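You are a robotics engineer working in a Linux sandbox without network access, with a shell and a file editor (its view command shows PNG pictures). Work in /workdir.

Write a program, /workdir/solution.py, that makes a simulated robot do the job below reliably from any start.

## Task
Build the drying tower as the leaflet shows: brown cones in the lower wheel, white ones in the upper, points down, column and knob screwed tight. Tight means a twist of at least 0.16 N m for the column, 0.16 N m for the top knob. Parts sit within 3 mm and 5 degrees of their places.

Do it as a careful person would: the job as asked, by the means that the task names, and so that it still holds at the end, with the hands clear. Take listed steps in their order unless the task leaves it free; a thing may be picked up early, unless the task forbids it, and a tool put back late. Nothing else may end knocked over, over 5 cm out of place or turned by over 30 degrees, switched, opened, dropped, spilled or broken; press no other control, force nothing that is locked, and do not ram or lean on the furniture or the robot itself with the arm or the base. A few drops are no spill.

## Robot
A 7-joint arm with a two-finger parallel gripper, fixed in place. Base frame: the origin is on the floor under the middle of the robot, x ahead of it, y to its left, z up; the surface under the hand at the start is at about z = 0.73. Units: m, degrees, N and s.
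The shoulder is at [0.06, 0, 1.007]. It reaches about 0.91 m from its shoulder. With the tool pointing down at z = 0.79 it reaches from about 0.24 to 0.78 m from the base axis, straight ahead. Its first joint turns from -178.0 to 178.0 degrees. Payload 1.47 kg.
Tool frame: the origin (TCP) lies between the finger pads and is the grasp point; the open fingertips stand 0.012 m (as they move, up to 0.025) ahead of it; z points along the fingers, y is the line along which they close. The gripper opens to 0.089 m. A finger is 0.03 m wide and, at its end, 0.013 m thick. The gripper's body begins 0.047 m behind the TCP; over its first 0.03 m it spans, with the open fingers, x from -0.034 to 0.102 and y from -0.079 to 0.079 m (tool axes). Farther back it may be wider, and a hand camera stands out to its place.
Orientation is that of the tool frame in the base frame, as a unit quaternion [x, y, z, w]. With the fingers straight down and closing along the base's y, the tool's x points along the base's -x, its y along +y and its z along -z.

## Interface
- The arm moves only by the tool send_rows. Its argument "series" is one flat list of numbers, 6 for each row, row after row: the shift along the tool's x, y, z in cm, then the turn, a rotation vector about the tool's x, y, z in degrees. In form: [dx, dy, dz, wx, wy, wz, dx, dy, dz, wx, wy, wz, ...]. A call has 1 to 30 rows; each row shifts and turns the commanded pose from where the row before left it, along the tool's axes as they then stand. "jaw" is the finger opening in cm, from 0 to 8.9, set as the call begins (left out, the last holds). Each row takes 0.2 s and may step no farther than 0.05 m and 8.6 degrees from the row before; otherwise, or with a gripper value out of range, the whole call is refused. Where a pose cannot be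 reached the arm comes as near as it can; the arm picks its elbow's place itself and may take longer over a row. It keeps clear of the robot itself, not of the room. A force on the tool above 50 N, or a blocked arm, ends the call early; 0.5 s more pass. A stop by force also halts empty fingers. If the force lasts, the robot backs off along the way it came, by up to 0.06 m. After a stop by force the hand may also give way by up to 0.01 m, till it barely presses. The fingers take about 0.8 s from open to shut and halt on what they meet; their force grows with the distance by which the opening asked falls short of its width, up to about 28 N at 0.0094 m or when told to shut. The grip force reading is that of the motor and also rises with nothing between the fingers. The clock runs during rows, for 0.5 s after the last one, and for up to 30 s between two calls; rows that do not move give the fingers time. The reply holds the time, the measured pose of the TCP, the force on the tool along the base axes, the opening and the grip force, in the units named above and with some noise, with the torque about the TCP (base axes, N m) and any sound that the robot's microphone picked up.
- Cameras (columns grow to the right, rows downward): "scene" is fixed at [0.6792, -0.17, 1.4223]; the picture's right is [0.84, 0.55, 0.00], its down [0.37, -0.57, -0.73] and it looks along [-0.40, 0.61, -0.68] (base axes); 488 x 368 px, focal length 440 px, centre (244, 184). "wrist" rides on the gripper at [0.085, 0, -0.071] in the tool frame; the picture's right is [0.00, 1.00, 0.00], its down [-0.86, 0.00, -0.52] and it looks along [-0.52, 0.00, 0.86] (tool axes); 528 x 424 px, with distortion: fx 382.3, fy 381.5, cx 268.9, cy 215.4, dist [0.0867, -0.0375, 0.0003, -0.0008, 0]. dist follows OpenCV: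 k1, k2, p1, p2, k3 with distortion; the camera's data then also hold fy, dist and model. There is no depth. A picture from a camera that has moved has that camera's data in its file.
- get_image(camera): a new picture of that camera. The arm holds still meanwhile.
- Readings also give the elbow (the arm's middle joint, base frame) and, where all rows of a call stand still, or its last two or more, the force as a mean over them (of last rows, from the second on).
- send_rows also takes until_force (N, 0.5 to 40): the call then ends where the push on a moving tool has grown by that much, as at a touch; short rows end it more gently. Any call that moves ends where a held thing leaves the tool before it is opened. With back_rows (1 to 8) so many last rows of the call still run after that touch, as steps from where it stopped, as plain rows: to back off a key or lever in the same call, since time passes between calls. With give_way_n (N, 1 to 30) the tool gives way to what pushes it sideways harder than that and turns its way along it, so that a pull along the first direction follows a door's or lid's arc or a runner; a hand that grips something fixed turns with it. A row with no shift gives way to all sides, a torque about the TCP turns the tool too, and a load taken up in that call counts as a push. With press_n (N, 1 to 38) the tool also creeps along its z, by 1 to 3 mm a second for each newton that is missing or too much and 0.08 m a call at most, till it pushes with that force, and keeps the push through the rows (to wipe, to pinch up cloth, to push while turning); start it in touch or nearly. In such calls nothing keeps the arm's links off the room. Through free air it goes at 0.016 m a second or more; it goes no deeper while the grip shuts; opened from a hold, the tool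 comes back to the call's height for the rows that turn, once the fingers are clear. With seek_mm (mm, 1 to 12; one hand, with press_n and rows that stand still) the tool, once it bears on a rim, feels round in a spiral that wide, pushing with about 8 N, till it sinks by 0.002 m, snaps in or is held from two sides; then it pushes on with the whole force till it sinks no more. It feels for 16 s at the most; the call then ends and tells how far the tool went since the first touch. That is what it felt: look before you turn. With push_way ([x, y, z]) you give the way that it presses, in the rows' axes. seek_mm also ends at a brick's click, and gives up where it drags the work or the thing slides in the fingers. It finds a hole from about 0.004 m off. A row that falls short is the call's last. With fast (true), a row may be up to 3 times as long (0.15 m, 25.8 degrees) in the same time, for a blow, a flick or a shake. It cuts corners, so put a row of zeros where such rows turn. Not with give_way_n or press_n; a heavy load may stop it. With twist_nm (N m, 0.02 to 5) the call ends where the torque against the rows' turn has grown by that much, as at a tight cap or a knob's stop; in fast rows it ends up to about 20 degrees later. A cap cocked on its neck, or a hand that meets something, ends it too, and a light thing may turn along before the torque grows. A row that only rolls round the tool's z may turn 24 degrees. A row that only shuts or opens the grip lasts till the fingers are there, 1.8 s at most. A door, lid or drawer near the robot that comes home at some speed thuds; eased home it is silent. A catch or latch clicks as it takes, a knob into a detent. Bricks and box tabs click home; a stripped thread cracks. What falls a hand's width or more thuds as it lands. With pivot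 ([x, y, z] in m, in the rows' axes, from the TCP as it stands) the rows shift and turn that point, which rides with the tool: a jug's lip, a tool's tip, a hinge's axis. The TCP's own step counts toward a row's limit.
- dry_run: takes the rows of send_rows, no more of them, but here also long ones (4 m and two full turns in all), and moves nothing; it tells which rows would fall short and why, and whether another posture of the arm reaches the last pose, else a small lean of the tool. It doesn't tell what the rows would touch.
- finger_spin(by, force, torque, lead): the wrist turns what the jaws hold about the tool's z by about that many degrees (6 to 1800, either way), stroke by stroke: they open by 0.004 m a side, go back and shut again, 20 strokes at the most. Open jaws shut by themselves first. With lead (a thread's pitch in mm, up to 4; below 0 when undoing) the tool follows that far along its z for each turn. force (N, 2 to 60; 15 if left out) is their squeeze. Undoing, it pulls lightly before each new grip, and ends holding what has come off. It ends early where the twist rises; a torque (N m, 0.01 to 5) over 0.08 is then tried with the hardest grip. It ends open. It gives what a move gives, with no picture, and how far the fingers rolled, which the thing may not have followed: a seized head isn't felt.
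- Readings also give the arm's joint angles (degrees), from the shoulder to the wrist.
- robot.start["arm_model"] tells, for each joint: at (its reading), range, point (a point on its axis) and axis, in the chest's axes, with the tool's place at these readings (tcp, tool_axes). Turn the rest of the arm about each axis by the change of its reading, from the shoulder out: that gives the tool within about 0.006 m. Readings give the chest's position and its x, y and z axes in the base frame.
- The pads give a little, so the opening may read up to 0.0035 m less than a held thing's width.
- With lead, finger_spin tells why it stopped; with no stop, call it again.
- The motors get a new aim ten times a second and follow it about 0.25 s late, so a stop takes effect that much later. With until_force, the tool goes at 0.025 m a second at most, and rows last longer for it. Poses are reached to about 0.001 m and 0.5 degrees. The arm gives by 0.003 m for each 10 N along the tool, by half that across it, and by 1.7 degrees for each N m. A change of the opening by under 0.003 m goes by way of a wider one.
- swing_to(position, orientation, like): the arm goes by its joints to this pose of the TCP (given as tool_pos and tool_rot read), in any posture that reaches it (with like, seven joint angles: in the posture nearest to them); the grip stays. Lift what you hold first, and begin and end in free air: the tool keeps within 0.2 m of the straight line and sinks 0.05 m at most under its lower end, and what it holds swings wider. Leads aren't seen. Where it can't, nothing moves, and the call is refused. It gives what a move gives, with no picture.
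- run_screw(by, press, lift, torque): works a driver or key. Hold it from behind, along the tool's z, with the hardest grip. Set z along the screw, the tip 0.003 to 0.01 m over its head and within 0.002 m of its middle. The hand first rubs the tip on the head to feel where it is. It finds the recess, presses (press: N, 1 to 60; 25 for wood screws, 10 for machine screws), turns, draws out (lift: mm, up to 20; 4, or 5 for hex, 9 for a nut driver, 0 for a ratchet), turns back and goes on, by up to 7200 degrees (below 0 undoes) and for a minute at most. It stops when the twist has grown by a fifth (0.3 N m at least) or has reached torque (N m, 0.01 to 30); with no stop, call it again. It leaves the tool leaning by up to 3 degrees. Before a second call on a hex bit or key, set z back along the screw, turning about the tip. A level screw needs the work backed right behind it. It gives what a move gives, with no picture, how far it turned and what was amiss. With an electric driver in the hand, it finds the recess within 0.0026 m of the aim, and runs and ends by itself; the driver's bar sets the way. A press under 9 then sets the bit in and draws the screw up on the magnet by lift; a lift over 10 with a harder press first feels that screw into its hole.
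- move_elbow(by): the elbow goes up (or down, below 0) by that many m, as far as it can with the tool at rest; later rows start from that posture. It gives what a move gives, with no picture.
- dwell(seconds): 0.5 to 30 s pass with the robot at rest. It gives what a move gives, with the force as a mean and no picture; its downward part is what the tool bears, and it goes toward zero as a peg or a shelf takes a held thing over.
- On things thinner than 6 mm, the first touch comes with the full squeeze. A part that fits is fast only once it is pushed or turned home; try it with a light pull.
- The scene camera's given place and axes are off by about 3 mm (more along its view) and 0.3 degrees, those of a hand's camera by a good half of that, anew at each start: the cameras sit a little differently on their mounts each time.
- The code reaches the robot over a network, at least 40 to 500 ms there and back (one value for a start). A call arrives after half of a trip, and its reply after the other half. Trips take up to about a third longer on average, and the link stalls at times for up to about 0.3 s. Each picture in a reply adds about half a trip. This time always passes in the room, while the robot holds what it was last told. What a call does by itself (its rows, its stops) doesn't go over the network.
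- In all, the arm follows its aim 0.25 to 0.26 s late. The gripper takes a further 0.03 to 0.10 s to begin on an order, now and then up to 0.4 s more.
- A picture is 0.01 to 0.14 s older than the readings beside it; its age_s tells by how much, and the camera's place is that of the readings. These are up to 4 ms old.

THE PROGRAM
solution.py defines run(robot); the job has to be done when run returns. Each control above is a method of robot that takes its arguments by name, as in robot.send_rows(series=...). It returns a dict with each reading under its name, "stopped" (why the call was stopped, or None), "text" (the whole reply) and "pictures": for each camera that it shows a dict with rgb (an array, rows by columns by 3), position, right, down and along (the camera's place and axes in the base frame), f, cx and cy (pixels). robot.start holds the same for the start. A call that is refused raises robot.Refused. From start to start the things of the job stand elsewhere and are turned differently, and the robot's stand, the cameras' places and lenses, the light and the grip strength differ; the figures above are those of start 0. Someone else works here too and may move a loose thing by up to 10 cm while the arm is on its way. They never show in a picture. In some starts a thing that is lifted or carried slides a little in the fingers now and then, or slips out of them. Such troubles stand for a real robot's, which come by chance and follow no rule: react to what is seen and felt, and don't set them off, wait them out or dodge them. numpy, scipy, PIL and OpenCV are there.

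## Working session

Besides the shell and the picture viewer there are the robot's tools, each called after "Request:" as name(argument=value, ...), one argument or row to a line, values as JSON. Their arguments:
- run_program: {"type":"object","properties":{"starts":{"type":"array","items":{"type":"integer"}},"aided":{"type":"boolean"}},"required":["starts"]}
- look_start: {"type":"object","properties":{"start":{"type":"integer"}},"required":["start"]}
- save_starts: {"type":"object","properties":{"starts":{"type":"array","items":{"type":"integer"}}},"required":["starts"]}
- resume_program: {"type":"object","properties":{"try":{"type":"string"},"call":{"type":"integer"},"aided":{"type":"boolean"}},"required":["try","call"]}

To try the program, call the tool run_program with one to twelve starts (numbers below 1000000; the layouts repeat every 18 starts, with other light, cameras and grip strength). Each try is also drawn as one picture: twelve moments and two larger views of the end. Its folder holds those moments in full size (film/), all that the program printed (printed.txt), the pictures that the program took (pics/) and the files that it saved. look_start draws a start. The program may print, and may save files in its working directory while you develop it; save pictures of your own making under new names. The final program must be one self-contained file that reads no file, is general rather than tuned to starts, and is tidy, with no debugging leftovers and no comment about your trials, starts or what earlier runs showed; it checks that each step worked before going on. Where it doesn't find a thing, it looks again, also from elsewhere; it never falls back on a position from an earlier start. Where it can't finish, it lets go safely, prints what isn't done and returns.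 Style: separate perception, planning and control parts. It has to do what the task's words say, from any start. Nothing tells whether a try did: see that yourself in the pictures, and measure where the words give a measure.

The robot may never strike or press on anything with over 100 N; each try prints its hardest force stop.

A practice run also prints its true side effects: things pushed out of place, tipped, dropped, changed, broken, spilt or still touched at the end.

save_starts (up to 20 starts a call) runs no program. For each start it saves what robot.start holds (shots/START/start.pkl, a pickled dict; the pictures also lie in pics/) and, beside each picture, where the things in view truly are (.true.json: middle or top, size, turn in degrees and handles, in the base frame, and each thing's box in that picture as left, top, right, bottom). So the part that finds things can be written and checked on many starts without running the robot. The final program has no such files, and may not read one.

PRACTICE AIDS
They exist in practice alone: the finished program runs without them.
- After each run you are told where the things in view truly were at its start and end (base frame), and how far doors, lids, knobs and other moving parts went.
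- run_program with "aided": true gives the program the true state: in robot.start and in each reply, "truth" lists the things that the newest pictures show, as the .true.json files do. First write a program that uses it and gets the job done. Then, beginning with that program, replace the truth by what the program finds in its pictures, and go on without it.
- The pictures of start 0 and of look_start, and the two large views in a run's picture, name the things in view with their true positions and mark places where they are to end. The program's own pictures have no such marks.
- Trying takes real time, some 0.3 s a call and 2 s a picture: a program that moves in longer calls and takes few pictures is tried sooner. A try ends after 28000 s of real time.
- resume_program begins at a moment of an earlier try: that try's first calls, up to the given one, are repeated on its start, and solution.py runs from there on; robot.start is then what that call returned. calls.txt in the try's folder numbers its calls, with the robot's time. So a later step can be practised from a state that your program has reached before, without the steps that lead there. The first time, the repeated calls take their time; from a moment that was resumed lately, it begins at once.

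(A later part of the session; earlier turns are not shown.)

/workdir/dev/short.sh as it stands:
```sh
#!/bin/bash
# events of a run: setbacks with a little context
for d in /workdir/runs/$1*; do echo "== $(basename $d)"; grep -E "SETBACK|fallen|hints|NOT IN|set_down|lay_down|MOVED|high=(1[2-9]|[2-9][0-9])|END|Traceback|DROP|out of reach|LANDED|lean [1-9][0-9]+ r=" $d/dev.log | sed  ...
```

Request:
run_program(
  starts=[44,45,46,47,48,49,51,52],
  aided=true,
)

```text
start 44: the program ran to its end; ended at 1003 s after 362 calls; force stops 0; side effects: none; picture: runs/031_start44/film.png
truly, at the start (base frame, m): tower foot middle [0.385, 0.415, 0.765], turned 49.0 degrees; cone wheel middle [0.145, 0.382, 0.75], turned -85.0 degrees; cone wheel middle [0.256, 0.64, 0.75], turned 178.0 degrees; brown cone middle [0.505, 0.316, 0.78], turned -43.0 degrees; brown cone middle [0.532, 0.29, 0.78], turned -43.0 degrees; brown cone middle [0.56, 0.264, 0.78], turned -43.0 degrees; brown cone middle [0.588, 0.238, 0.78], turned -43.0 degrees; brown cone middle [0.616, 0.213, 0.78], turned -43.0 degrees; white cone middle [0.535, 0.349, 0.78], turned -43.0 degrees; white cone middle [0.563, 0.323, 0.78], turned -43.0 degrees; white cone middle [0.591, 0.297, 0.78], turned -43.0 degrees; white cone middle [0.619, 0.271, 0.78], turned -43.0 degrees; white cone middle [0.647, 0.246, 0.78], turned -43.0 degrees; column middle [0.082, 0.507, 0.786], turned -13.0 degrees; top knob middle [0.057, 0.617, 0.741], turned -85.0 degrees; carrying block middle [0.576, 0.281, 0.745], turned -43.0 degrees
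truly, at the end (base frame, m): tower foot middle [0.385, 0.415, 0.765], turned 48.0 degrees; cone wheel middle [0.385, 0.415, 0.872], turned -87.0 degrees; cone wheel middle [0.385, 0.415, 0.77], turned 124.0 degrees; brown cone middle [0.359, 0.453, 0.795], turned 128.0 degrees; brown cone middle [0.341, 0.403, 0.795], turned 11.0 degrees; white cone middle [0.429, 0.403, 0.897], turned 78.0 degrees; white cone middle [0.41, 0.453, 0.897], turned 116.0 degrees; white cone middle [0.345, 0.399, 0.897], turned 131.0 degrees; white cone middle [0.387, 0.369, 0.897], turned 74.0 degrees; white cone middle [0.357, 0.451, 0.897], turned 106.0 degrees; top knob middle [0.385, 0.415, 0.904], turned -121.0 degrees; leaflet middle [0.613, 0.5, 0.863], turned -46.0 degrees; carrying block middle [0.575, 0.28, 0.745], turned -43.0 degrees
RESULT built

start 45: the program ran to its end; ended at 868 s after 312 calls; force stops 0; side effects: none; picture: runs/031_start45/film.png
truly, at the start (base frame, m): tower foot middle [0.401, 0.189, 0.765], turned -89.0 degrees; cone wheel middle [0.324, 0.361, 0.75], turned -67.0 degrees; cone wheel middle [0.485, 0.421, 0.75], turned 179.0 degrees; brown cone middle [0.497, 0.007, 0.78], turned -98.0 degrees; brown cone middle [0.491, -0.03, 0.78], turned -98.0 degrees; brown cone middle [0.486, -0.068, 0.78], turned -98.0 degrees; brown cone middle [0.48, -0.105, 0.78], turned -98.0 degrees; brown cone middle [0.475, -0.143, 0.78], turned -98.0 degrees; white cone middle [0.541, 0.001, 0.78], turned -98.0 degrees; white cone middle [0.536, -0.037, 0.78], turned -98.0 degrees; white cone middle [0.53, -0.074, 0.78], turned -98.0 degrees; white cone middle [0.525, -0.112, 0.78], turned -98.0 degrees; white cone middle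 [0.519, -0.15, 0.78], turned -98.0 degrees; column middle [0.345, 0.54, 0.786], turned -128.0 degrees; top knob middle [0.497, 0.082, 0.741], turned 119.0 degrees; carrying block middle [0.508, -0.071, 0.745], turned -98.0 degrees
truly, at the end (base frame, m): tower foot middle [0.401, 0.189, 0.765], turned -89.0 degrees; cone wheel middle [0.402, 0.189, 0.872], turned -116.0 degrees; cone wheel middle [0.401, 0.189, 0.77], turned 172.0 degrees; brown cone middle [0.355, 0.195, 0.795], turned -107.0 degrees; brown cone middle [0.381, 0.147, 0.795], turned -54.0 degrees; brown cone middle [0.393, 0.235, 0.795], turned -24.0 degrees; white cone middle [0.381, 0.148, 0.897], turned -68.0 degrees; white cone middle [0.434, 0.158, 0.897], turned -66.0 degrees; white cone middle [0.394, 0.235, 0.897], turned -105.0 degrees; white cone middle [0.356, 0.196, 0.897], turned -47.0 degrees; white cone middle [0.443, 0.211, 0.897], turned -51.0 degrees; column middle [0.401, 0.189, 0.847], turned -156.0 degrees; top knob middle [0.401, 0.189, 0.904], turned 173.0 degrees; carrying block middle [0.508, -0.071, 0.745], turned -98.0 degrees; leaflet middle [0.745, 0.164, 0.863], turned -75.0 degrees
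RESULT built

start 46: the program ran to its end; ended at 877 s after 306 calls; force stops 0; side effects: none; picture: runs/031_start46/film.png
truly, at the start (base frame, m): tower foot middle [0.568, 0.272, 0.765], turned 14.0 degrees; cone wheel middle [0.355, 0.276, 0.75], turned -43.0 degrees; cone wheel middle [0.591, 0.455, 0.75], turned -82.0 degrees; brown cone middle [0.473, -0.071, 0.78], turned -94.0 degrees; brown cone middle [0.471, -0.108, 0.78], turned -94.0 degrees; brown cone middle [0.468, -0.146, 0.78], turned -94.0 degrees; brown cone middle [0.466, -0.184, 0.78], turned -94.0 degrees; brown cone middle [0.463, -0.222, 0.78], turned -94.0 degrees; white cone middle [0.518, -0.073, 0.78], turned -94.0 degrees; white cone middle [0.515, -0.111, 0.78], turned -94.0 degrees; white cone middle [0.513, -0.149, 0.78], turned -94.0 degrees; white cone middle [0.511, -0.187, 0.78], turned -94.0 degrees; white cone middle [0.508, -0.225, 0.78], turned -94.0 degrees; column middle [0.355, 0.525, 0.786], turned -73.0 degrees; top knob middle [0.522, 0.007, 0.741], turned -62.0 degrees; carrying block middle [0.491, -0.148, 0.745], turned -94.0 degrees
truly, at the end (base frame, m): tower foot middle [0.568, 0.272, 0.765], turned 14.0 degrees; cone wheel middle [0.568, 0.271, 0.872], turned -45.0 degrees; cone wheel middle [0.568, 0.272, 0.77], turned -117.0 degrees; brown cone middle [0.547, 0.231, 0.795], turned -59.0 degrees; white cone middle [0.547, 0.229, 0.897], turned -69.0 degrees; white cone middle [0.601, 0.239, 0.897], turned -21.0 degrees; white cone middle [0.56, 0.317, 0.897], turned -62.0 degrees; white cone middle [0.523, 0.278, 0.897], turned -61.0 degrees; white cone middle [0.609, 0.293, 0.897], turned -41.0 degrees; top knob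 middle [0.568, 0.272, 0.904], turned -86.0 degrees; leaflet middle [0.799, 0.105, 0.863], turned -97.0 degrees
RESULT built

start 47: the program ran to its end; ended at 981 s after 359 calls; force stops 0; side effects: none; picture: runs/031_start47/film.png
truly, at the start (base frame, m): tower foot middle [0.343, 0.388, 0.765], turned -118.0 degrees; cone wheel middle [0.189, 0.553, 0.75], turned 135.0 degrees; cone wheel middle [0.21, 0.794, 0.75], turned -71.0 degrees; brown cone middle [0.538, 0.347, 0.78], turned -58.0 degrees; brown cone middle [0.558, 0.315, 0.78], turned -58.0 degrees; brown cone middle [0.578, 0.283, 0.78], turned -58.0 degrees; brown cone middle [0.598, 0.251, 0.78], turned -58.0 degrees; brown cone middle [0.618, 0.218, 0.78], turned -58.0 degrees; white cone middle [0.576, 0.371, 0.78], turned -58.0 degrees; white cone middle [0.597, 0.339, 0.78], turned -58.0 degrees; white cone middle [0.617, 0.307, 0.78], turned -58.0 degrees; white cone middle [0.637, 0.274, 0.78], turned -58.0 degrees; white cone middle [0.657, 0.242, 0.78], turned -58.0 degrees; column middle [0.246, 0.624, 0.786], turned -58.0 degrees; top knob middle [0.401, 0.626, 0.741], turned 44.0 degrees; carrying block middle [0.597, 0.295, 0.745], turned -58.0 degrees
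truly, at the end (base frame, m): tower foot middle [0.343, 0.388, 0.765], turned -118.0 degrees; cone wheel middle [0.343, 0.388, 0.872], turned 117.0 degrees; cone wheel middle [0.344, 0.388, 0.77], turned -168.0 degrees; brown cone middle [0.339, 0.342, 0.795], turned -28.0 degrees; brown cone middle [0.386, 0.369, 0.795], turned -84.0 degrees; white cone middle [0.385, 0.367, 0.897], turned -51.0 degrees; white cone middle [0.298, 0.381, 0.897], turned -32.0 degrees; white cone middle [0.323, 0.429, 0.897], turned -44.0 degrees; white cone middle [0.337, 0.342, 0.897], turned -10.0 degrees; white cone middle [0.376, 0.421, 0.897], turned -27.0 degrees; top knob middle [0.343, 0.388, 0.904], turned 14.0 degrees; carrying block middle [0.597, 0.295, 0.745], turned -58.0 degrees
RESULT built

start 48: the program ran to its end; ended at 1126 s after 458 calls; force stops 0; side effects: none; picture: runs/031_start48/film.png
truly, at the start (base frame, m): tower foot middle [0.275, 0.481, 0.765], turned 148.0 degrees; cone wheel middle [0.064, 0.537, 0.75], turned 134.0 degrees; cone wheel middle [0.197, 0.671, 0.75], turned -64.0 degrees; brown cone middle [0.415, 0.34, 0.78], turned -74.0 degrees; brown cone middle [0.425, 0.304, 0.78], turned -74.0 degrees; brown cone middle [0.436, 0.267, 0.78], turned -74.0 degrees; brown cone middle [0.446, 0.231, 0.78], turned -74.0 degrees; brown cone middle [0.457, 0.194, 0.78], turned -74.0 degrees; white cone middle [0.458, 0.353, 0.78], turned -74.0 degrees; white cone middle [0.469, 0.316, 0.78], turned -74.0 degrees; white cone middle [0.479, 0.279, 0.78], turned -74.0 degrees; white cone middle [0.489, 0.243, 0.78], turned -74.0 degrees; white cone middle [0.5, 0.206, 0.78], turned -74.0 degrees; top knob middle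 [0.187, 0.3, 0.741], turned -9.0 degrees; carrying block middle [0.457, 0.273, 0.745], turned -74.0 degrees
truly, at the end (base frame, m): tower foot middle [0.275, 0.481, 0.765], turned 148.0 degrees; cone wheel middle [0.275, 0.481, 0.872], turned 138.0 degrees; cone wheel middle [0.275, 0.481, 0.77], turned -76.0 degrees; brown cone middle [0.285, 0.437, 0.795], turned -73.0 degrees; white cone middle [0.293, 0.523, 0.897], turned -50.0 degrees; white cone middle [0.235, 0.458, 0.897], turned -61.0 degrees; white cone middle [0.32, 0.477, 0.897], turned -26.0 degrees; white cone middle [0.24, 0.512, 0.897], turned -52.0 degrees; white cone middle [0.284, 0.436, 0.897], turned -31.0 degrees; top knob middle [0.275, 0.481, 0.904], turned -29.0 degrees; carrying block middle [0.456, 0.273, 0.745], turned -74.0 degrees; leaflet middle [0.609, 0.561, 0.863], turned -33.0 degrees
RESULT built

start 49: the program ran to its end; ended at 1044 s after 413 calls; force stops 0; side effects: none; picture: runs/031_start49/film.png
truly, at the start (base frame, m): tower foot middle [0.369, 0.369, 0.765], turned 39.0 degrees; cone wheel middle [0.158, 0.413, 0.75], turned -21.0 degrees; cone wheel middle [0.236, 0.598, 0.75], turned -43.0 degrees; brown cone middle [0.404, 0.185, 0.78], turned -27.0 degrees; brown cone middle [0.438, 0.168, 0.78], turned -27.0 degrees; brown cone middle [0.472, 0.151, 0.78], turned -27.0 degrees; brown cone middle [0.505, 0.133, 0.78], turned -27.0 degrees; brown cone middle [0.539, 0.116, 0.78], turned -27.0 degrees; white cone middle [0.424, 0.225, 0.78], turned -27.0 degrees; white cone middle [0.458, 0.208, 0.78], turned -27.0 degrees; white cone middle [0.492, 0.191, 0.78], turned -27.0 degrees; white cone middle [0.526, 0.173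, 0.78], turned -27.0 degrees; white cone middle [0.56, 0.156, 0.78], turned -27.0 degrees; column middle [0.022, 0.547, 0.786], turned -43.0 degrees; top knob middle [0.235, 0.316, 0.741], turned -171.0 degrees; carrying block middle [0.482, 0.171, 0.745], turned -27.0 degrees
truly, at the end (base frame, m): tower foot middle [0.369, 0.368, 0.765], turned 39.0 degrees; cone wheel middle [0.369, 0.367, 0.872], turned -23.0 degrees; cone wheel middle [0.369, 0.367, 0.77], turned -94.0 degrees; brown cone middle [0.365, 0.322, 0.795], turned 71.0 degrees; brown cone middle [0.411, 0.35, 0.795], turned -17.0 degrees; brown cone middle [0.325, 0.356, 0.795], turned 16.0 degrees; white cone middle [0.365, 0.322, 0.897], turned 48.0 degrees; white cone middle [0.411, 0.35, 0.897], turned -6.0 degrees; white cone middle [0.345, 0.407, 0.897], turned 29.0 degrees; white cone middle [0.324, 0.357, 0.897], turned 31.0 degrees; white cone middle [0.399, 0.403, 0.897], turned 50.0 degrees; top knob middle [0.369, 0.368, 0.904], turned -177.0 degrees; carrying block middle [0.482, 0.171, 0.745], turned -27.0 degrees; leaflet middle [0.65, 0.471, 0.863], turned -49.0 degrees
RESULT built

start 51: the program ran to its end; ended at 1164 s after 425 calls; force stops 0; side effects: none; picture: runs/031_start51/film.png
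truly, at the start (base frame, m): tower foot middle [0.297, 0.327, 0.765], turned -42.0 degrees; cone wheel middle [0.191, 0.466, 0.75], turned -89.0 degrees; cone wheel middle [0.3, 0.669, 0.75], turned 13.0 degrees; brown cone middle [0.41, 0.44, 0.78], turned -50.0 degrees; brown cone middle [0.434, 0.411, 0.78], turned -50.0 degrees; brown cone middle [0.459, 0.382, 0.78], turned -50.0 degrees; brown cone middle [0.483, 0.352, 0.78], turned -50.0 degrees; brown cone middle [0.508, 0.323, 0.78], turned -50.0 degrees; white cone middle [0.444, 0.469, 0.78], turned -50.0 degrees; white cone middle [0.469, 0.44, 0.78], turned -50.0 degrees; white cone middle [0.493, 0.411, 0.78], turned -50.0 degrees; white cone middle [0.518, 0.382, 0.78], turned -50.0 degrees; white cone middle [0.542, 0.352, 0.78], turned -50.0 degrees; column middle [0.11, 0.72, 0.786], turned -61.0 degrees; top knob middle [0.411, 0.574, 0.741], turned -59.0 degrees; carrying block middle [0.476, 0.396, 0.745], turned -50.0 degrees
truly, at the end (base frame, m): tower foot middle [0.297, 0.327, 0.765], turned -42.0 degrees; cone wheel middle [0.298, 0.327, 0.872], turned -87.0 degrees; cone wheel middle [0.298, 0.327, 0.77], turned -18.0 degrees; brown cone middle [0.271, 0.364, 0.795], turned 10.0 degrees; brown cone middle [0.298, 0.281, 0.795], turned -29.0 degrees; brown cone middle [0.254, 0.312, 0.795], turned -92.0 degrees; white cone middle [0.323, 0.365, 0.897], turned -44.0 degrees; white cone middle [0.3, 0.282, 0.897], turned -40.0 degrees; white cone middle [0.342, 0.316, 0.897], turned -39.0 degrees; white cone middle [0.255, 0.31, 0.897], turned -72.0 degrees; white cone middle [0.268, 0.362, 0.897], turned -31.0 degrees; column middle [0.297, 0.327, 0.847], turned -76.0 degrees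; top knob middle [0.297, 0.327, 0.904], turned -74.0 degrees; carrying block middle [0.476, 0.396, 0.745], turned -50.0 degrees
RESULT built

start 52: the program ran to its end; ended at 1193 s after 689 calls; force stops 0; side effects: none; picture: runs/031_start52/film.png
truly, at the start (base frame, m): tower foot middle [0.336, 0.023, 0.765], turned -173.0 degrees; cone wheel middle [0.411, 0.265, 0.75], turned 94.0 degrees; cone wheel middle [0.564, 0.319, 0.75], turned -7.0 degrees; brown cone middle [0.467, -0.055, 0.78], turned -88.0 degrees; brown cone middle [0.468, -0.093, 0.78], turned -88.0 degrees; brown cone middle [0.47, -0.131, 0.78], turned -88.0 degrees; brown cone middle [0.471, -0.169, 0.78], turned -88.0 degrees; brown cone middle [0.473, -0.207, 0.78], turned -88.0 degrees; white cone middle [0.512, -0.053, 0.78], turned -88.0 degrees; white cone middle [0.513, -0.091, 0.78], turned -88.0 degrees; white cone middle [0.515, -0.129, 0.78], turned -88.0 degrees; white cone middle [0.516, -0.167, 0.78], turned -88.0 degrees; white cone middle [0.518, -0.205, 0.78], turned -88.0 degrees; column middle [0.337, 0.404, 0.786], turned -106.0 degrees; top knob middle [0.585, -0.034, 0.741], turned -31.0 degrees; carrying block middle [0.492, -0.13, 0.745], turned -88.0 degrees
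truly, at the end (base frame, m): tower foot middle [0.336, 0.023, 0.765], turned -173.0 degrees; cone wheel middle [0.411, 0.265, 0.75], turned 94.0 degrees; cone wheel middle [0.336, 0.023, 0.77], turned 3.0 degrees; brown cone middle [0.467, -0.055, 0.78], turned -88.0 degrees; brown cone middle [0.468, -0.093, 0.78], turned -88.0 degrees; brown cone middle [0.47, -0.131, 0.78], turned -88.0 degrees; brown cone middle [0.471, -0.169, 0.78], turned -88.0 degrees; brown cone middle [0.473, -0.207, 0.78], turned -88.0 degrees; white cone middle [0.512, -0.053, 0.78], turned -88.0 degrees; white cone middle [0.513, -0.091, 0.78], turned -88.0 degrees; white cone middle [0.515, -0.129, 0.78], turned -88.0 degrees; white cone middle [0.516, -0.167, 0.78], turned -88.0 degrees; column middle [0.419, 0.454, 0.786], turned -123.0 degrees; top knob middle [0.585, -0.034, 0.741], turned -31.0 degrees
RESULT the column cannot be gripped where it is
```

```bash
cd /workdir && dev/short.sh 031
```

```text
== 031_start44
  NOT IN PLACE
END #362 t=1003.2 done=14 cpu=134
== 031_start45
  NOT IN PLACE
END #312 t=868.1 done=14 cpu=118
== 031_start46
  held column at [ 0.5  0.  71.9] MOVED [-0.   0.  -0.9] turn [-0. -0. -0.] o=0.0246 err [0.6 0.2 1. ] lean 0.0/0
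  held wheel at [ 0.1  0.  51.6] MOVED [-0.   0.  -0.9] turn [ 0.  -0.   1.3] o=0.0312 err [ 0.4 -0.2  0.5] lean 0.1/0 yaw -0.6
END #306 t=877.4 done=14 cpu=129
== 031_start47
  lowered high=41.3 r=0.482 roll=-5 pitch=0 off [-0.5 -0.2  0. ]
#189 set_down 6 seats lean 0
END #359 t=981.2 done=14 cpu=131
== 031_start48
  lowered high=37.2 r=0.527 roll=-1 pitch=-0 off [0.4 0.2 0. ]
  lowered high=20.0 r=0.542 roll=60 pitch=-0 off [0.3 0.3 0. ]
  lowered high=19.5 r=0.542 roll=60 pitch=-0 off [0.2 0.5 0. ]
  lowered high=37.1 r=0.526 roll=30 pitch=0 off [0.3 0.  0. ]
#231 set_down 6 seats lean 0
  lowered high=20.1 r=0.490 roll=20 pitch=-0 off [0.4 0.  0. ]
  lowered high=19.1 r=0.490 roll=20 pitch=-0 off [ 0.4 -0.1  0. ]
  lowered high=19.0 r=0.490 roll=20 pitch=-0 off [ 0.4 -0.1  0. ]
#352 !!! SETBACK the white cone does not go into its place
#352 set_down 8 seats lean 0
END #458 t=1126.2 done=14 cpu=146
== 031_start49
  held wheel at [-0.8 -0.  51.3] MOVED [ 0. -0. -1.] turn [ 0.   0.  -4.3] o=0.0293 err [-0.5 -0.1  1.1] lean 0.3/0 yaw -0.3
  lowered high=37.7 r=0.482 roll=-31 pitch=0 off [1.2 0.3 0. ]
  NOT IN PLACE
  NOT IN PLACE
  NOT IN PLACE
END #413 t=1043.8 done=14 cpu=128
== 031_start51
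#55 set_down 6 seats lean 0
#148 !!! SETBACK the part slipped in the fingers
  hints cpu=67 
  fallen brown cone(0.38@48 z87) lean 0 share 0.92 err [ 0.7 -0.2  1. ] lean 0.0/0
  held wheel at [-0.3 -0.  52.3] MOVED [ 0.1 -0.   0.7] turn [-0.   0.1 -4.4] o=0.0294 err [-0.  -1.4 -0.4] lean 0.1/1 yaw 0.0
  lowered high=36.9 r=0.405 roll=15 pitch=-0 off [-0.1 -0.7  0. ]
END #425 t=1163.9 done=14 cpu=147
== 031_start52
#54 set_down 6 seats lean 0
#73 set_down 6 seats lean 0
  held column at [ 0.2  0.  71.1] MOVED [ 0.   0.  -0.7] turn [0. 0. 0.] o=0.025 err [1.  1.  0.2] lean 0.0/0
#88 set_down 6 seats lean 0
#103 set_down 6 seats lean 0
#118 set_down 6 seats lean 0
#133 set_down 6 seats lean 0
  held column at [-0.1  0.  71.2] MOVED [-0.   0.  -0.8] turn [-0. -0.  0.] o=0.025 err [ 0.1  0.2 -0.2] lean 0.3/1
#148 set_down 6 seats lean 0
#163 set_down 6 seats lean 0
#178 set_down 6 seats lean 0
#193 set_down 6 seats lean 0
#199 !!! SETBACK the column cannot be gripped where it is
#219 set_down 6 seats lean 0
  held column at [-0.4  0.  74.3] MOVED [0.  0.  1.3] turn [0. 0. 0.] o=0.0247 err [-0.3  0.2 -1.6] lean 0.3/0
#236 set_down 6 seats lean 0
#251 set_down 6 seats lean 0
#266 set_down 6 seats lean 0
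#281 set_down 6 seats lean 0
#296 set_down 6 seats lean 0
  held column at [-1.   0.  71.3] MOVED [-0.   0.  -1.2] turn [ 0. -0. -0.] o=0.0245 err [ 0.7  0.8 -0. ] lean 0.0/0
#311 set_down 6 seats lean 0
#326 set_down 6 seats lean 0
#341 set_down 6 seats lean 0
#356 set_down 6 seats lean 0
  held column at [-0.5 -0.  71.5] MOVED [-0.  -0.  -1.2] turn [-0. -0.  0.] o=0.0247 err [ 0.9  0.7 -0.4] lean 0.1/0
#362 !!! SETBACK the column cannot be gripped where it is
#382 set_down 6 seats lean 0
#399 set_down 6 seats lean 0
  held column at [-0.  -0.  73.1] MOVED [ 0.  -0.   0.7] turn [0. 0. 0.] o=0.0247 err [ 0.2  0.4 -0.2] lean 0.0/0
#414 set_down 6 seats lean 0
#429 set_down 6 seats lean 0
#444 set_down 6 seats lean 0
#459 set_down 6 seats lean 0
#474 set_down 6 seats lean 0
#489 set_down 6 seats lean 0
#504 set_down 6 seats lean 0
#519 set_down 6 seats lean 0
#525 !!! SETBACK the column cannot be gripped where it is
#545 set_down 6 seats lean 0
#562 set_down 6 seats lean 0
#577 set_down 6 seats lean 0
  held column at [ 0.   0.  71.1] MOVED [-0.   0.  -1.5] turn [ 0. -0.  0.] o=0.0247 err [0.6 1.  0.3] lean 0.0/0
#592 set_down 6 seats lean 0
#607 set_down 6 seats lean 0
#622 set_down 6 seats lean 0
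#637 set_down 6 seats lean 0
#652 set_down 6 seats lean 0
#667 set_down 6 seats lean 0
#682 set_down 6 seats lean 0
#688 !!! SETBACK the column cannot be gripped where it is
END #689 t=1193.2 done=1 cpu=163
```

```bash
cd /workdir && cat src/p1_kit.py
```

```text
"""Builds the cone drying tower.

The file has five parts: the shapes of the kit and the hand, perception (pictures to poses),
planning (poses to grasps and ways), control (the robot's calls) and the job itself.
Lengths are in metres, angles in degrees, poses in the robot's base frame.
"""
import collections
import contextlib
import functools
import itertools
from dataclasses import dataclass, field, replace

import cv2
import numpy as np
from scipy.ndimage import gaussian_filter, maximum_filter
from scipy.optimize import least_squares
from scipy.spatial.distance import cdist
from scipy.spatial.transform import Rotation

# ======================================================================================
# Shapes of the kit and of the hand
# ======================================================================================

TABLE = 0.73
UP = np.array([0.0, 0.0, 1.0])
SHOULDER = np.array([0.06, 0.0])


def unit(vector):
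    return vector / np.maximum(np.linalg.norm(vector, axis=-1, keepdims=True), 1e-12)


def heading(angle):
    """The level unit vector at this angle from the base's x."""
    return np.array([np.cos(np.radians(angle)), np.sin(np.radians(angle)), 0.0])


def bearing(vector):
    return float(np.degrees(np.arctan2(vector[1], vector[0])))


def azimuth(point):
    return bearing(point[:2] - SHOULDER)


def reach_of(point):
    return level_distance(point, SHOULDER)


def wrap(angle, period=360.0):
    return (angle + period / 2) % period - period / 2


def about_z(angle):
    return Rotation.from_euler("z", angle, degrees=True)


def at_height(point, z):
    return np.array([point[0], point[1], z])


def level_distance(a, b):
    return float(np.hypot(a[0] - b[0], a[1] - b[1]))


def circle(radius, height, count):
    angles = np.linspace(0, 2 * np.pi, count, endpoint=False)
    return np.c_[radius * np.cos(angles), radius * np.sin(angles), np.full(count, height)]


@dataclass(frozen=True)
class Pose:
    position: np.ndarray
    rotation: Rotation = field(default_factory=Rotation.identity)

    def __mul__(self, other):
        return Pose(self.apply(other.position), self.rotation * other.rotation)

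    def apply(self, points):
        return self.rotation.apply(points) + self.position

    def inverse(self):
        back = self.rotation.inv()
        return Pose(-back.apply(self.position), back)

    def shifted(self, offset):
        return Pose(self.position + offset, self.rotation)

    @property
    def axis(self):
        return self.rotation.apply(UP)

    @property
    def yaw(self):
        return bearing(self.rotation.apply([1.0, 0.0, 0.0]))

    @property
    def lean(self):
        return float(np.degrees(np.arccos(np.clip(self.axis[2], -1, 1))))


class Turned:
    """A turned part: (height, radius) pairs from its underside up, the rims of its holes, a bore right through."""

    def __init__(self, name, profile, rims=(), bore=0.0):
        self.name, self.bore = name, bore
        self.profile = np.array(profile)
        self.rims = [(0.0, 0.0, h, r) for h, r in profile] + list(rims)
        self.height, self.radius = self.profile.max(axis=0)
        corners = np.vstack([self.profile, [self.height, 0.0]])
        rings = np.vstack([np.linspace(a, b, int(np.linalg.norm(b - a) / 0.007) + 2)
                           for a, b in zip(corners, corners[1:])])
        self.skin = np.vstack([circle(r, h, max(int(r * 900), 6)) for h, r in rings])

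    def distance(self, points):
        """Distance of points in the part's frame from its surface, below zero inside."""
        h, r = points[..., 2], np.hypot(points[..., 0], points[..., 1])
        nearest = np.full(h.shape, np.inf)
        for (h0, r0), (h1, r1) in zip(self.profile, self.profile[1:]):
            if h1 > h0:
                sideways = r - np.interp(h, [h0, h1], [r0, r1])
                nearest = np.minimum(nearest, box_distance([sideways, np.maximum(h0 - h, h - h1)]))
        return np.maximum(nearest, self.bore - r) if self.bore else nearest

    def edges(self, eye):
        """Points and tangents of the rims and of the flanks' outlines as seen from the eye."""
        points, tangents = [], []
        for x, y, h, r in self.rims:
            count = int(np.clip(r * 2500, 24, 90))
            points.append(circle(r, h, count) + [x, y, 0.0])
            tangents.append(np.cross(UP, circle(1.0, 0.0, count)))
        for (h0, r0), (h1, r1) in zip(self.profile, self.profile[1:]):
            if h1 - h0 < 0.008:
                continue
            slope = (r1 - r0) / (h1 - h0)
            cosine = (r0 + slope * (eye[2] - h0)) / max(np.hypot(eye[0], eye[1]), 1e-6)
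            if abs(cosine) >= 1:
                continue
            h = np.arange(h0 + 0.002, h1 - 0.001, 0.002)
            for side in (-1, 1):
                out = heading(bearing(eye) + side * np.degrees(np.arccos(cosine)))
                points.append(np.outer(r0 + slope * (h - h0), out) + np.outer(h, UP))
                tangents.append(np.tile(UP + slope * out, (len(h), 1)))
        return np.vstack(points), np.vstack(tangents)


class Slab:
    """A box that stands on its underside."""

    def __init__(self, name, length, width, height):
        self.name = name
        self.half = np.array([length, width, height]) / 2
        self.height, self.radius = height, float(np.hypot(length, width)) / 2
        grid = np.array(list(itertools.product(*(np.linspace(-half, half, int(half / 0.003)) for half in self.half))))
        self.skin = grid[np.isclose(np.abs(grid), self.half).any(axis=1)] + height / 2 * UP

    def distance(self, points):
        excess = np.abs(points - self.half[2] * UP) - self.half
        return box_distance([excess[..., 0], excess[..., 1], excess[..., 2]])

    def edges(self, eye):
        corners = np.array([(-1, -1, 2), (1, -1, 2), (1, 1, 2), (-1, 1, 2)]) * self.half
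        points, tangents = [], []
        for a, b in zip(corners, np.roll(corners, -1, axis=0)):
            for drop in (0.0, self.height):
                points.append(np.linspace(a, b, 26)[1:-1] - drop * UP)
                tangents.append(np.tile(unit(b - a), (24, 1)))
        return np.vstack(points), np.vstack(tangents)


def box_distance(excess):
    """Signed distance from a box, given by how far a point lies beyond it along each axis."""
    excess = np.array(excess)
    return np.sqrt((np.maximum(excess, 0) ** 2).sum(axis=0)) + np.minimum(excess.max(axis=0), 0)


@dataclass(eq=False)
class Body:
    shape: object
    pose: Pose

    @property
    def position(self):
        return self.pose.position

    def point(self, height):
        return self.pose.apply(height * UP)

    @property
    def middle(self):
        return self.point(self.shape.height / 2)

    @staticmethod
    def along(shape, middle, axis):
        """The body that has its middle at this place and its axis this way."""
        lean = np.degrees(np.arccos(np.clip(axis[2], -1, 1)))
        turn = Rotation.from_euler("ZY", [bearing(axis), lean], degrees=True)
        return Body(shape, Pose(middle - shape.height / 2 * axis, turn))

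    def flipped(self):
        return Body.along(self.shape, self.middle, -self.pose.axis)

    def spun(self, angle):
        return Body(self.shape, self.pose * Pose(np.zeros(3), about_z(angle)))

    def distance(self, points):
        local = (points - self.position) @ self.pose.rotation.as_matrix()
        return self.shape.distance(local)


class Group:
    """The shape of several bodies that move as one, in the frame of the first."""

    def __init__(self, bodies):
        self.members = [Body(body.shape, bodies[0].pose.inverse() * body.pose) for body in bodies]
        self.name, self.radius = bodies[0].shape.name, bodies[0].shape.radius
        self.height = max(member.point(member.shape.height)[2] for member in self.members)

    def distance(self, points):
        return np.min([member.distance(points) for member in self.members], axis=0)

    def edges(self, eye):
        found = [(member.pose, *member.shape.edges(member.pose.inverse().apply(eye))) for member in self.members]
        return (np.vstack([pose.apply(points) for pose, points, _ in found]),
                np.vstack([pose.rotation.apply(tangents) for pose, _, tangents in found]))


HOLE_CIRCLE, HOLE_STEP, DISC = 0.046, 72.0, 0.024
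WHEEL_HOLES = [HOLE_CIRCLE * heading(k * HOLE_STEP) + DISC * UP for k in range(5)]
FOOT = Turned("foot", [(0, .07), (.01, .07), (.01, .016), (.02, .016), (.02, .005), (.059, .005),
                       (.059, .004), (.0705, .004)])
WHEEL = Turned("wheel", [(0, .06), (DISC, .06), (DISC, .016), (.04, .016)],
               [(0, 0, .04, .0054)] + [(*hole, .006) for hole in WHEEL_HOLES], bore=.0054)
COLUMN = Turned("column", [(0, .013), (.02, .013), (.02, .012), (.0625, .012), (.0625, .005),
                           (.1015, .005), (.1015, .004), (.1125, .004)])
KNOB = Turned("knob", [(0, .0108), (.005, .0108), (.005, .0146), (.0177, .0146), (.0222, .0127)], [(0, 0, 0, .004)])
BROWN = Turned("brown cone", [(0, .003), (.084, .006)])
WHITE = Turned("white cone", [(0, .003), (.084, .006)])
CONES = (BROWN, WHITE)
BLOCK = Slab("carrying block", 0.198, 0.098, 0.03)
BLOCK_SLOTS = [np.array([0.038 * i, side * 0.0225, 0.008]) for side in (-1, 1) for i in range(-2, 3)]


@dataclass(frozen=True)
class Step:
    """A part as the leaflet mounts it, with its final height over the table.

    It meets its stud or hole by `entry` above that height, and slides down to `rest` above it or lower.
    """

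    shape: Turned
    height: float
    entry: float
    rest: float = 0.006
    torque: float = 0.0


STEPS = [Step(WHEEL, 0.020, 0.0505),
         Step(COLUMN, 0.060, 0.0105, rest=0.0055, torque=0.28),
         *[Step(BROWN, 0.023, 0.021, rest=0.011)] * 5,
         Step(WHEEL, 0.122, 0.0505),
         Step(KNOB, 0.162, 0.0105, rest=0.008, torque=0.23),
         *[Step(WHITE, 0.125, 0.021, rest=0.011)] * 5]
WHEEL_STEPS = [number for number, step in enumerate(STEPS) if step.shape is WHEEL]


@dataclass(frozen=True)
class Tower:
    """The tower so far: where it stands, the hole that each mounted part took, how its wheels are turned."""

    position: np.ndarray
    holes: tuple = ()
    yaws: tuple = (0.0, 0.0)

    @property
    def done(self):
        return len(self.holes)

    @property
    def level(self):
        """Which wheel is the uppermost so far."""
        return int(self.done > WHEEL_STEPS[1])

    def bodies(self):
        return [Body(FOOT, Pose(self.position)),
                *(Body(STEPS[number].shape, self.place(number, hole)) for number, hole in enumerate(self.holes))]

    @property
    def disc(self):
        """The uppermost wheel, or the foot while there is none."""
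        return [body for body in self.bodies if body.shape in (FOOT, WHEEL)][-1]

    @property
    def top(self):
        """That disc and all that was mounted after it."""
        return self.bodies[self.bodies.index(self.disc):]

    @property
    def cones(self):
        """The cones in the uppermost wheel."""
        return [body for body in self.top if body.shape in CONES]

    def place(self, number, hole=None):
        turn = about_z(self.yaws[number >= WHEEL_STEPS[1]])
        aside = 0.0 if hole is None else turn.apply(at_height(WHEEL_HOLES[hole], 0.0))
        return Pose(self.position + STEPS[number].height * UP + aside, turn)

    def open_holes(self):
        """The holes that the next part may take; None stands for the tower's axis."""
        if STEPS[self.done].shape not in CONES:
            return [None]
        return [hole for hole in range(5) if hole not in self.holes[WHEEL_STEPS[self.level]:]]

    def without(self, cone):
        """The tower after a cone has left its uppermost wheel."""
        number = self.bodies.index(cone) - 1
        return replace(self, holes=self.holes[:number] + self.holes[number + 1:])

    def turned(self, level, yaw):
        return replace(self, yaws=(*self.yaws[:level], yaw, *self.yaws[level + 1:]))


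def fingertip(opening):
    """How far the fingertips stand ahead of the TCP."""
    return -0.030 + float(np.sqrt(0.055 ** 2 - (opening / 2 - 0.009) ** 2))


def finger_boxes(opening):
    """The fingers as boxes in the tool frame, each as its ranges in x, y and z."""
    tip, inner = fingertip(opening), opening / 2
    steps = [(0.015, 0.008, 0.0, 0.02), (0.015, 0.013, 0.018, 0.05), (0.017, 0.024, 0.04, 0.075)]
    return [((-half, half), (side * inner, side * (inner + thick)), (tip - far, tip - near))
            for side in (-1, 1) for half, thick, near, far in steps]


def hand_boxes(opening):
    """The fingers, their links, the gripper's body, the box on its back, the camera and the wrist."""
    links = opening / 2 + 0.035
    return finger_boxes(opening) + [((-0.018, 0.018), (-links, -opening / 2), (-0.047, -0.03)),
                                    ((-0.018, 0.018), (opening / 2, links), (-0.047, -0.03)),
                                    ((-0.012, 0.012), (-0.082, 0.082), (-0.1, -0.045)),
                                    ((-0.034, 0.034), (-0.053, 0.053), (-0.1, -0.047)),
                                    ((-0.059, -0.03), (-0.018, 0.018), (-0.125, -0.078)),
                                    ((0.068, 0.107), (-0.016, 0.016), (-0.105, -0.062)),
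                                    ((0.03, 0.085), (-0.008, 0.008), (-0.135, -0.085)),
                                    ((-0.042, 0.042), (-0.056, 0.056), (-0.3, -0.1))]
```

```bash
cd /workdir && cat src/p5_arm.py
```

```text
# ======================================================================================
# Control
# ======================================================================================

class Setback(Exception):
    """A step did not work out, but the job may go on after a new look at the table."""


class Refusal(Setback):
    """The robot would not make a call; nothing has moved."""


class Arm:
    """The robot's calls. Rows are relative, so the commanded pose is tracked here."""

    def __init__(self, robot):
        self.robot = robot
        self.mount = np.zeros(6)
        self.read(robot.start)
        self.commanded, self.exact = self.tool, False
        self.jaw, self.width = self.opening, None   # the opening asked for, and the width of a firm hold

    def read(self, reply):
        self.tool = Pose(np.array(reply["tool_pos"]), Rotation.from_quat(reply["tool_rot"]))
        self.opening, self.joints = reply["opening"], reply["joint angles"]
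        self.stopped = reply.get("stopped") or ""

    def call(self, control, ends_at=None, **arguments):
        """Makes a call that should leave the commanded pose at `ends_at`. Tells whether it ran to its end."""
        try:
            self.read(getattr(self.robot, control)(**arguments))
        except self.robot.Refused as refusal:
            raise Refusal(f"the robot refused a call: {refusal}") from refusal
        if self.stopped or ends_at is None:
            self.commanded, self.exact = self.tool, False
        else:
            self.commanded = ends_at
        if self.width and (self.opening < 0.87 * self.width or "left the tool" in self.stopped):
            self.width = None
            raise Setback("the part slipped in the fingers")
        return not self.stopped

    @property
    def aim(self):
        """The commanded pose, its roll counted the way that the wrist is wound."""
        aim, wound = Aim.of(self.commanded), self.joints[4] + self.joints[6]
        return replace(aim, roll=wrap(aim.roll + wound) - wound)

    @property
    def contorted(self):
        """Whether the upper arm, the forearm or the wrist has turned over."""
        return abs(self.joints[2]) > 85 or abs(self.joints[4]) > 130 or self.joints[5] < 0

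    def send(self, poses, **options):
        """Sends the tool through the poses, a row for each. Tells whether it got to the end."""
        for first in range(0, len(poses), 30):
            way = [self.commanded, *poses[first:first + 30]]
            rows = [a.inverse() * b for a, b in zip(way, way[1:])]
            series = [float(x) for row in rows for x in (*row.position * 100, *row.rotation.as_rotvec(degrees=True))]
            if not self.call("send_rows", way[-1], series=series, **options):
                return False
        return True

    def move(self, *aims, **options):
        """Moves through free air by way of the aims, and eases into the last one. Where it falls short, it goes back."""
        way = [self.aim]
        for aim in aims:
            way += way[-1].line_to(aim, 0.036, 8.0)
        way[-1:] = [way[-2].toward(way[-1], share) for share in (0.6, 0.85, 0.96, 1.0)]
        if not self.send([aim.pose for aim in way[1:]], **options):
            raise Setback(f"a move was stopped: {self.stopped}")
        if np.linalg.norm(self.tool.position - self.commanded.position) > 0.006:
            self.send([aim.pose for aim in way[-2::-1]])
            self.exact = False
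            raise Setback("the arm fell short of its aim")

    def feel(self, offset, force, gentle=0.006):
        """Shifts the tool slowly, and slower still over the last stretch. Tells whether a touch stopped it."""
        start, length, way = self.commanded, np.linalg.norm(offset), unit(offset)
        brisk = max(length - gentle, 0.0)
        marks = [*np.linspace(0, brisk, int(np.ceil(brisk / 0.005)) + 1)[1:],
                 *np.linspace(brisk, length, int(np.ceil((length - brisk) / 0.0015)) + 1)[1:]]
        if self.send([start.shifted(way * mark) for mark in marks], until_force=force):
            return False
        self.commanded = start.shifted(way * ((self.tool.position - start.position) @ way))
        return True

    def seek(self, width):
        """Pushes down lightly and feels round for a hole or a stud. Tells whether it was found."""
        down = self.commanded.rotation.inv().apply(-UP).tolist()
        self.call("send_rows", series=[0.0] * 48, press_n=6, push_way=down, seek_mm=width * 1000)
        return "it sank" in self.stopped

    def spin(self, angle, torque):
        """Turns what the fingers hold along the kit's thread. Tells whether the twist rose to the torque."""
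        self.width = None
        self.call("finger_spin", by=angle, force=15, torque=torque, lead=float(np.sign(angle)) * 1.25)
        return "torque" in self.stopped

    def swing(self, aim, like=None):
        """Goes by the joints to the aim, by default in the plain posture; the commanded pose is then exact."""
        pose, like = aim.pose, like or aim.posture.joints
        if not self.call("swing_to", pose, position=pose.position.tolist(),
                         orientation=pose.rotation.as_quat().tolist(), like=like):
            raise Setback(f"a swing was stopped: {self.stopped}")
        self.exact = True

    def settle(self):
        """Brings a drifted elbow up, and makes the commanded pose exact after a call that left it in doubt."""
        aim = self.aim
        if abs(self.joints[2]) > 20:
            self.call("move_elbow", by=0.3)
        if not self.exact:
            self.swing(aim, self.joints)

    def grip(self, opening):
        self.jaw, self.width = opening, None
        self.send([self.commanded], jaw=opening * 100)

    def holds_something(self):
        """Shuts the fingers a little more, and tells whether they meet anything."""
        if self.jaw and not self.width:
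            self.grip(max(self.jaw - 0.0035, 0.0))
        return self.opening > self.jaw + 0.002

    def look(self):
        picture = self.robot.get_image(camera="wrist")["pictures"]["wrist"]
        return View(picture, self.mount, self.tool, self.opening)
```

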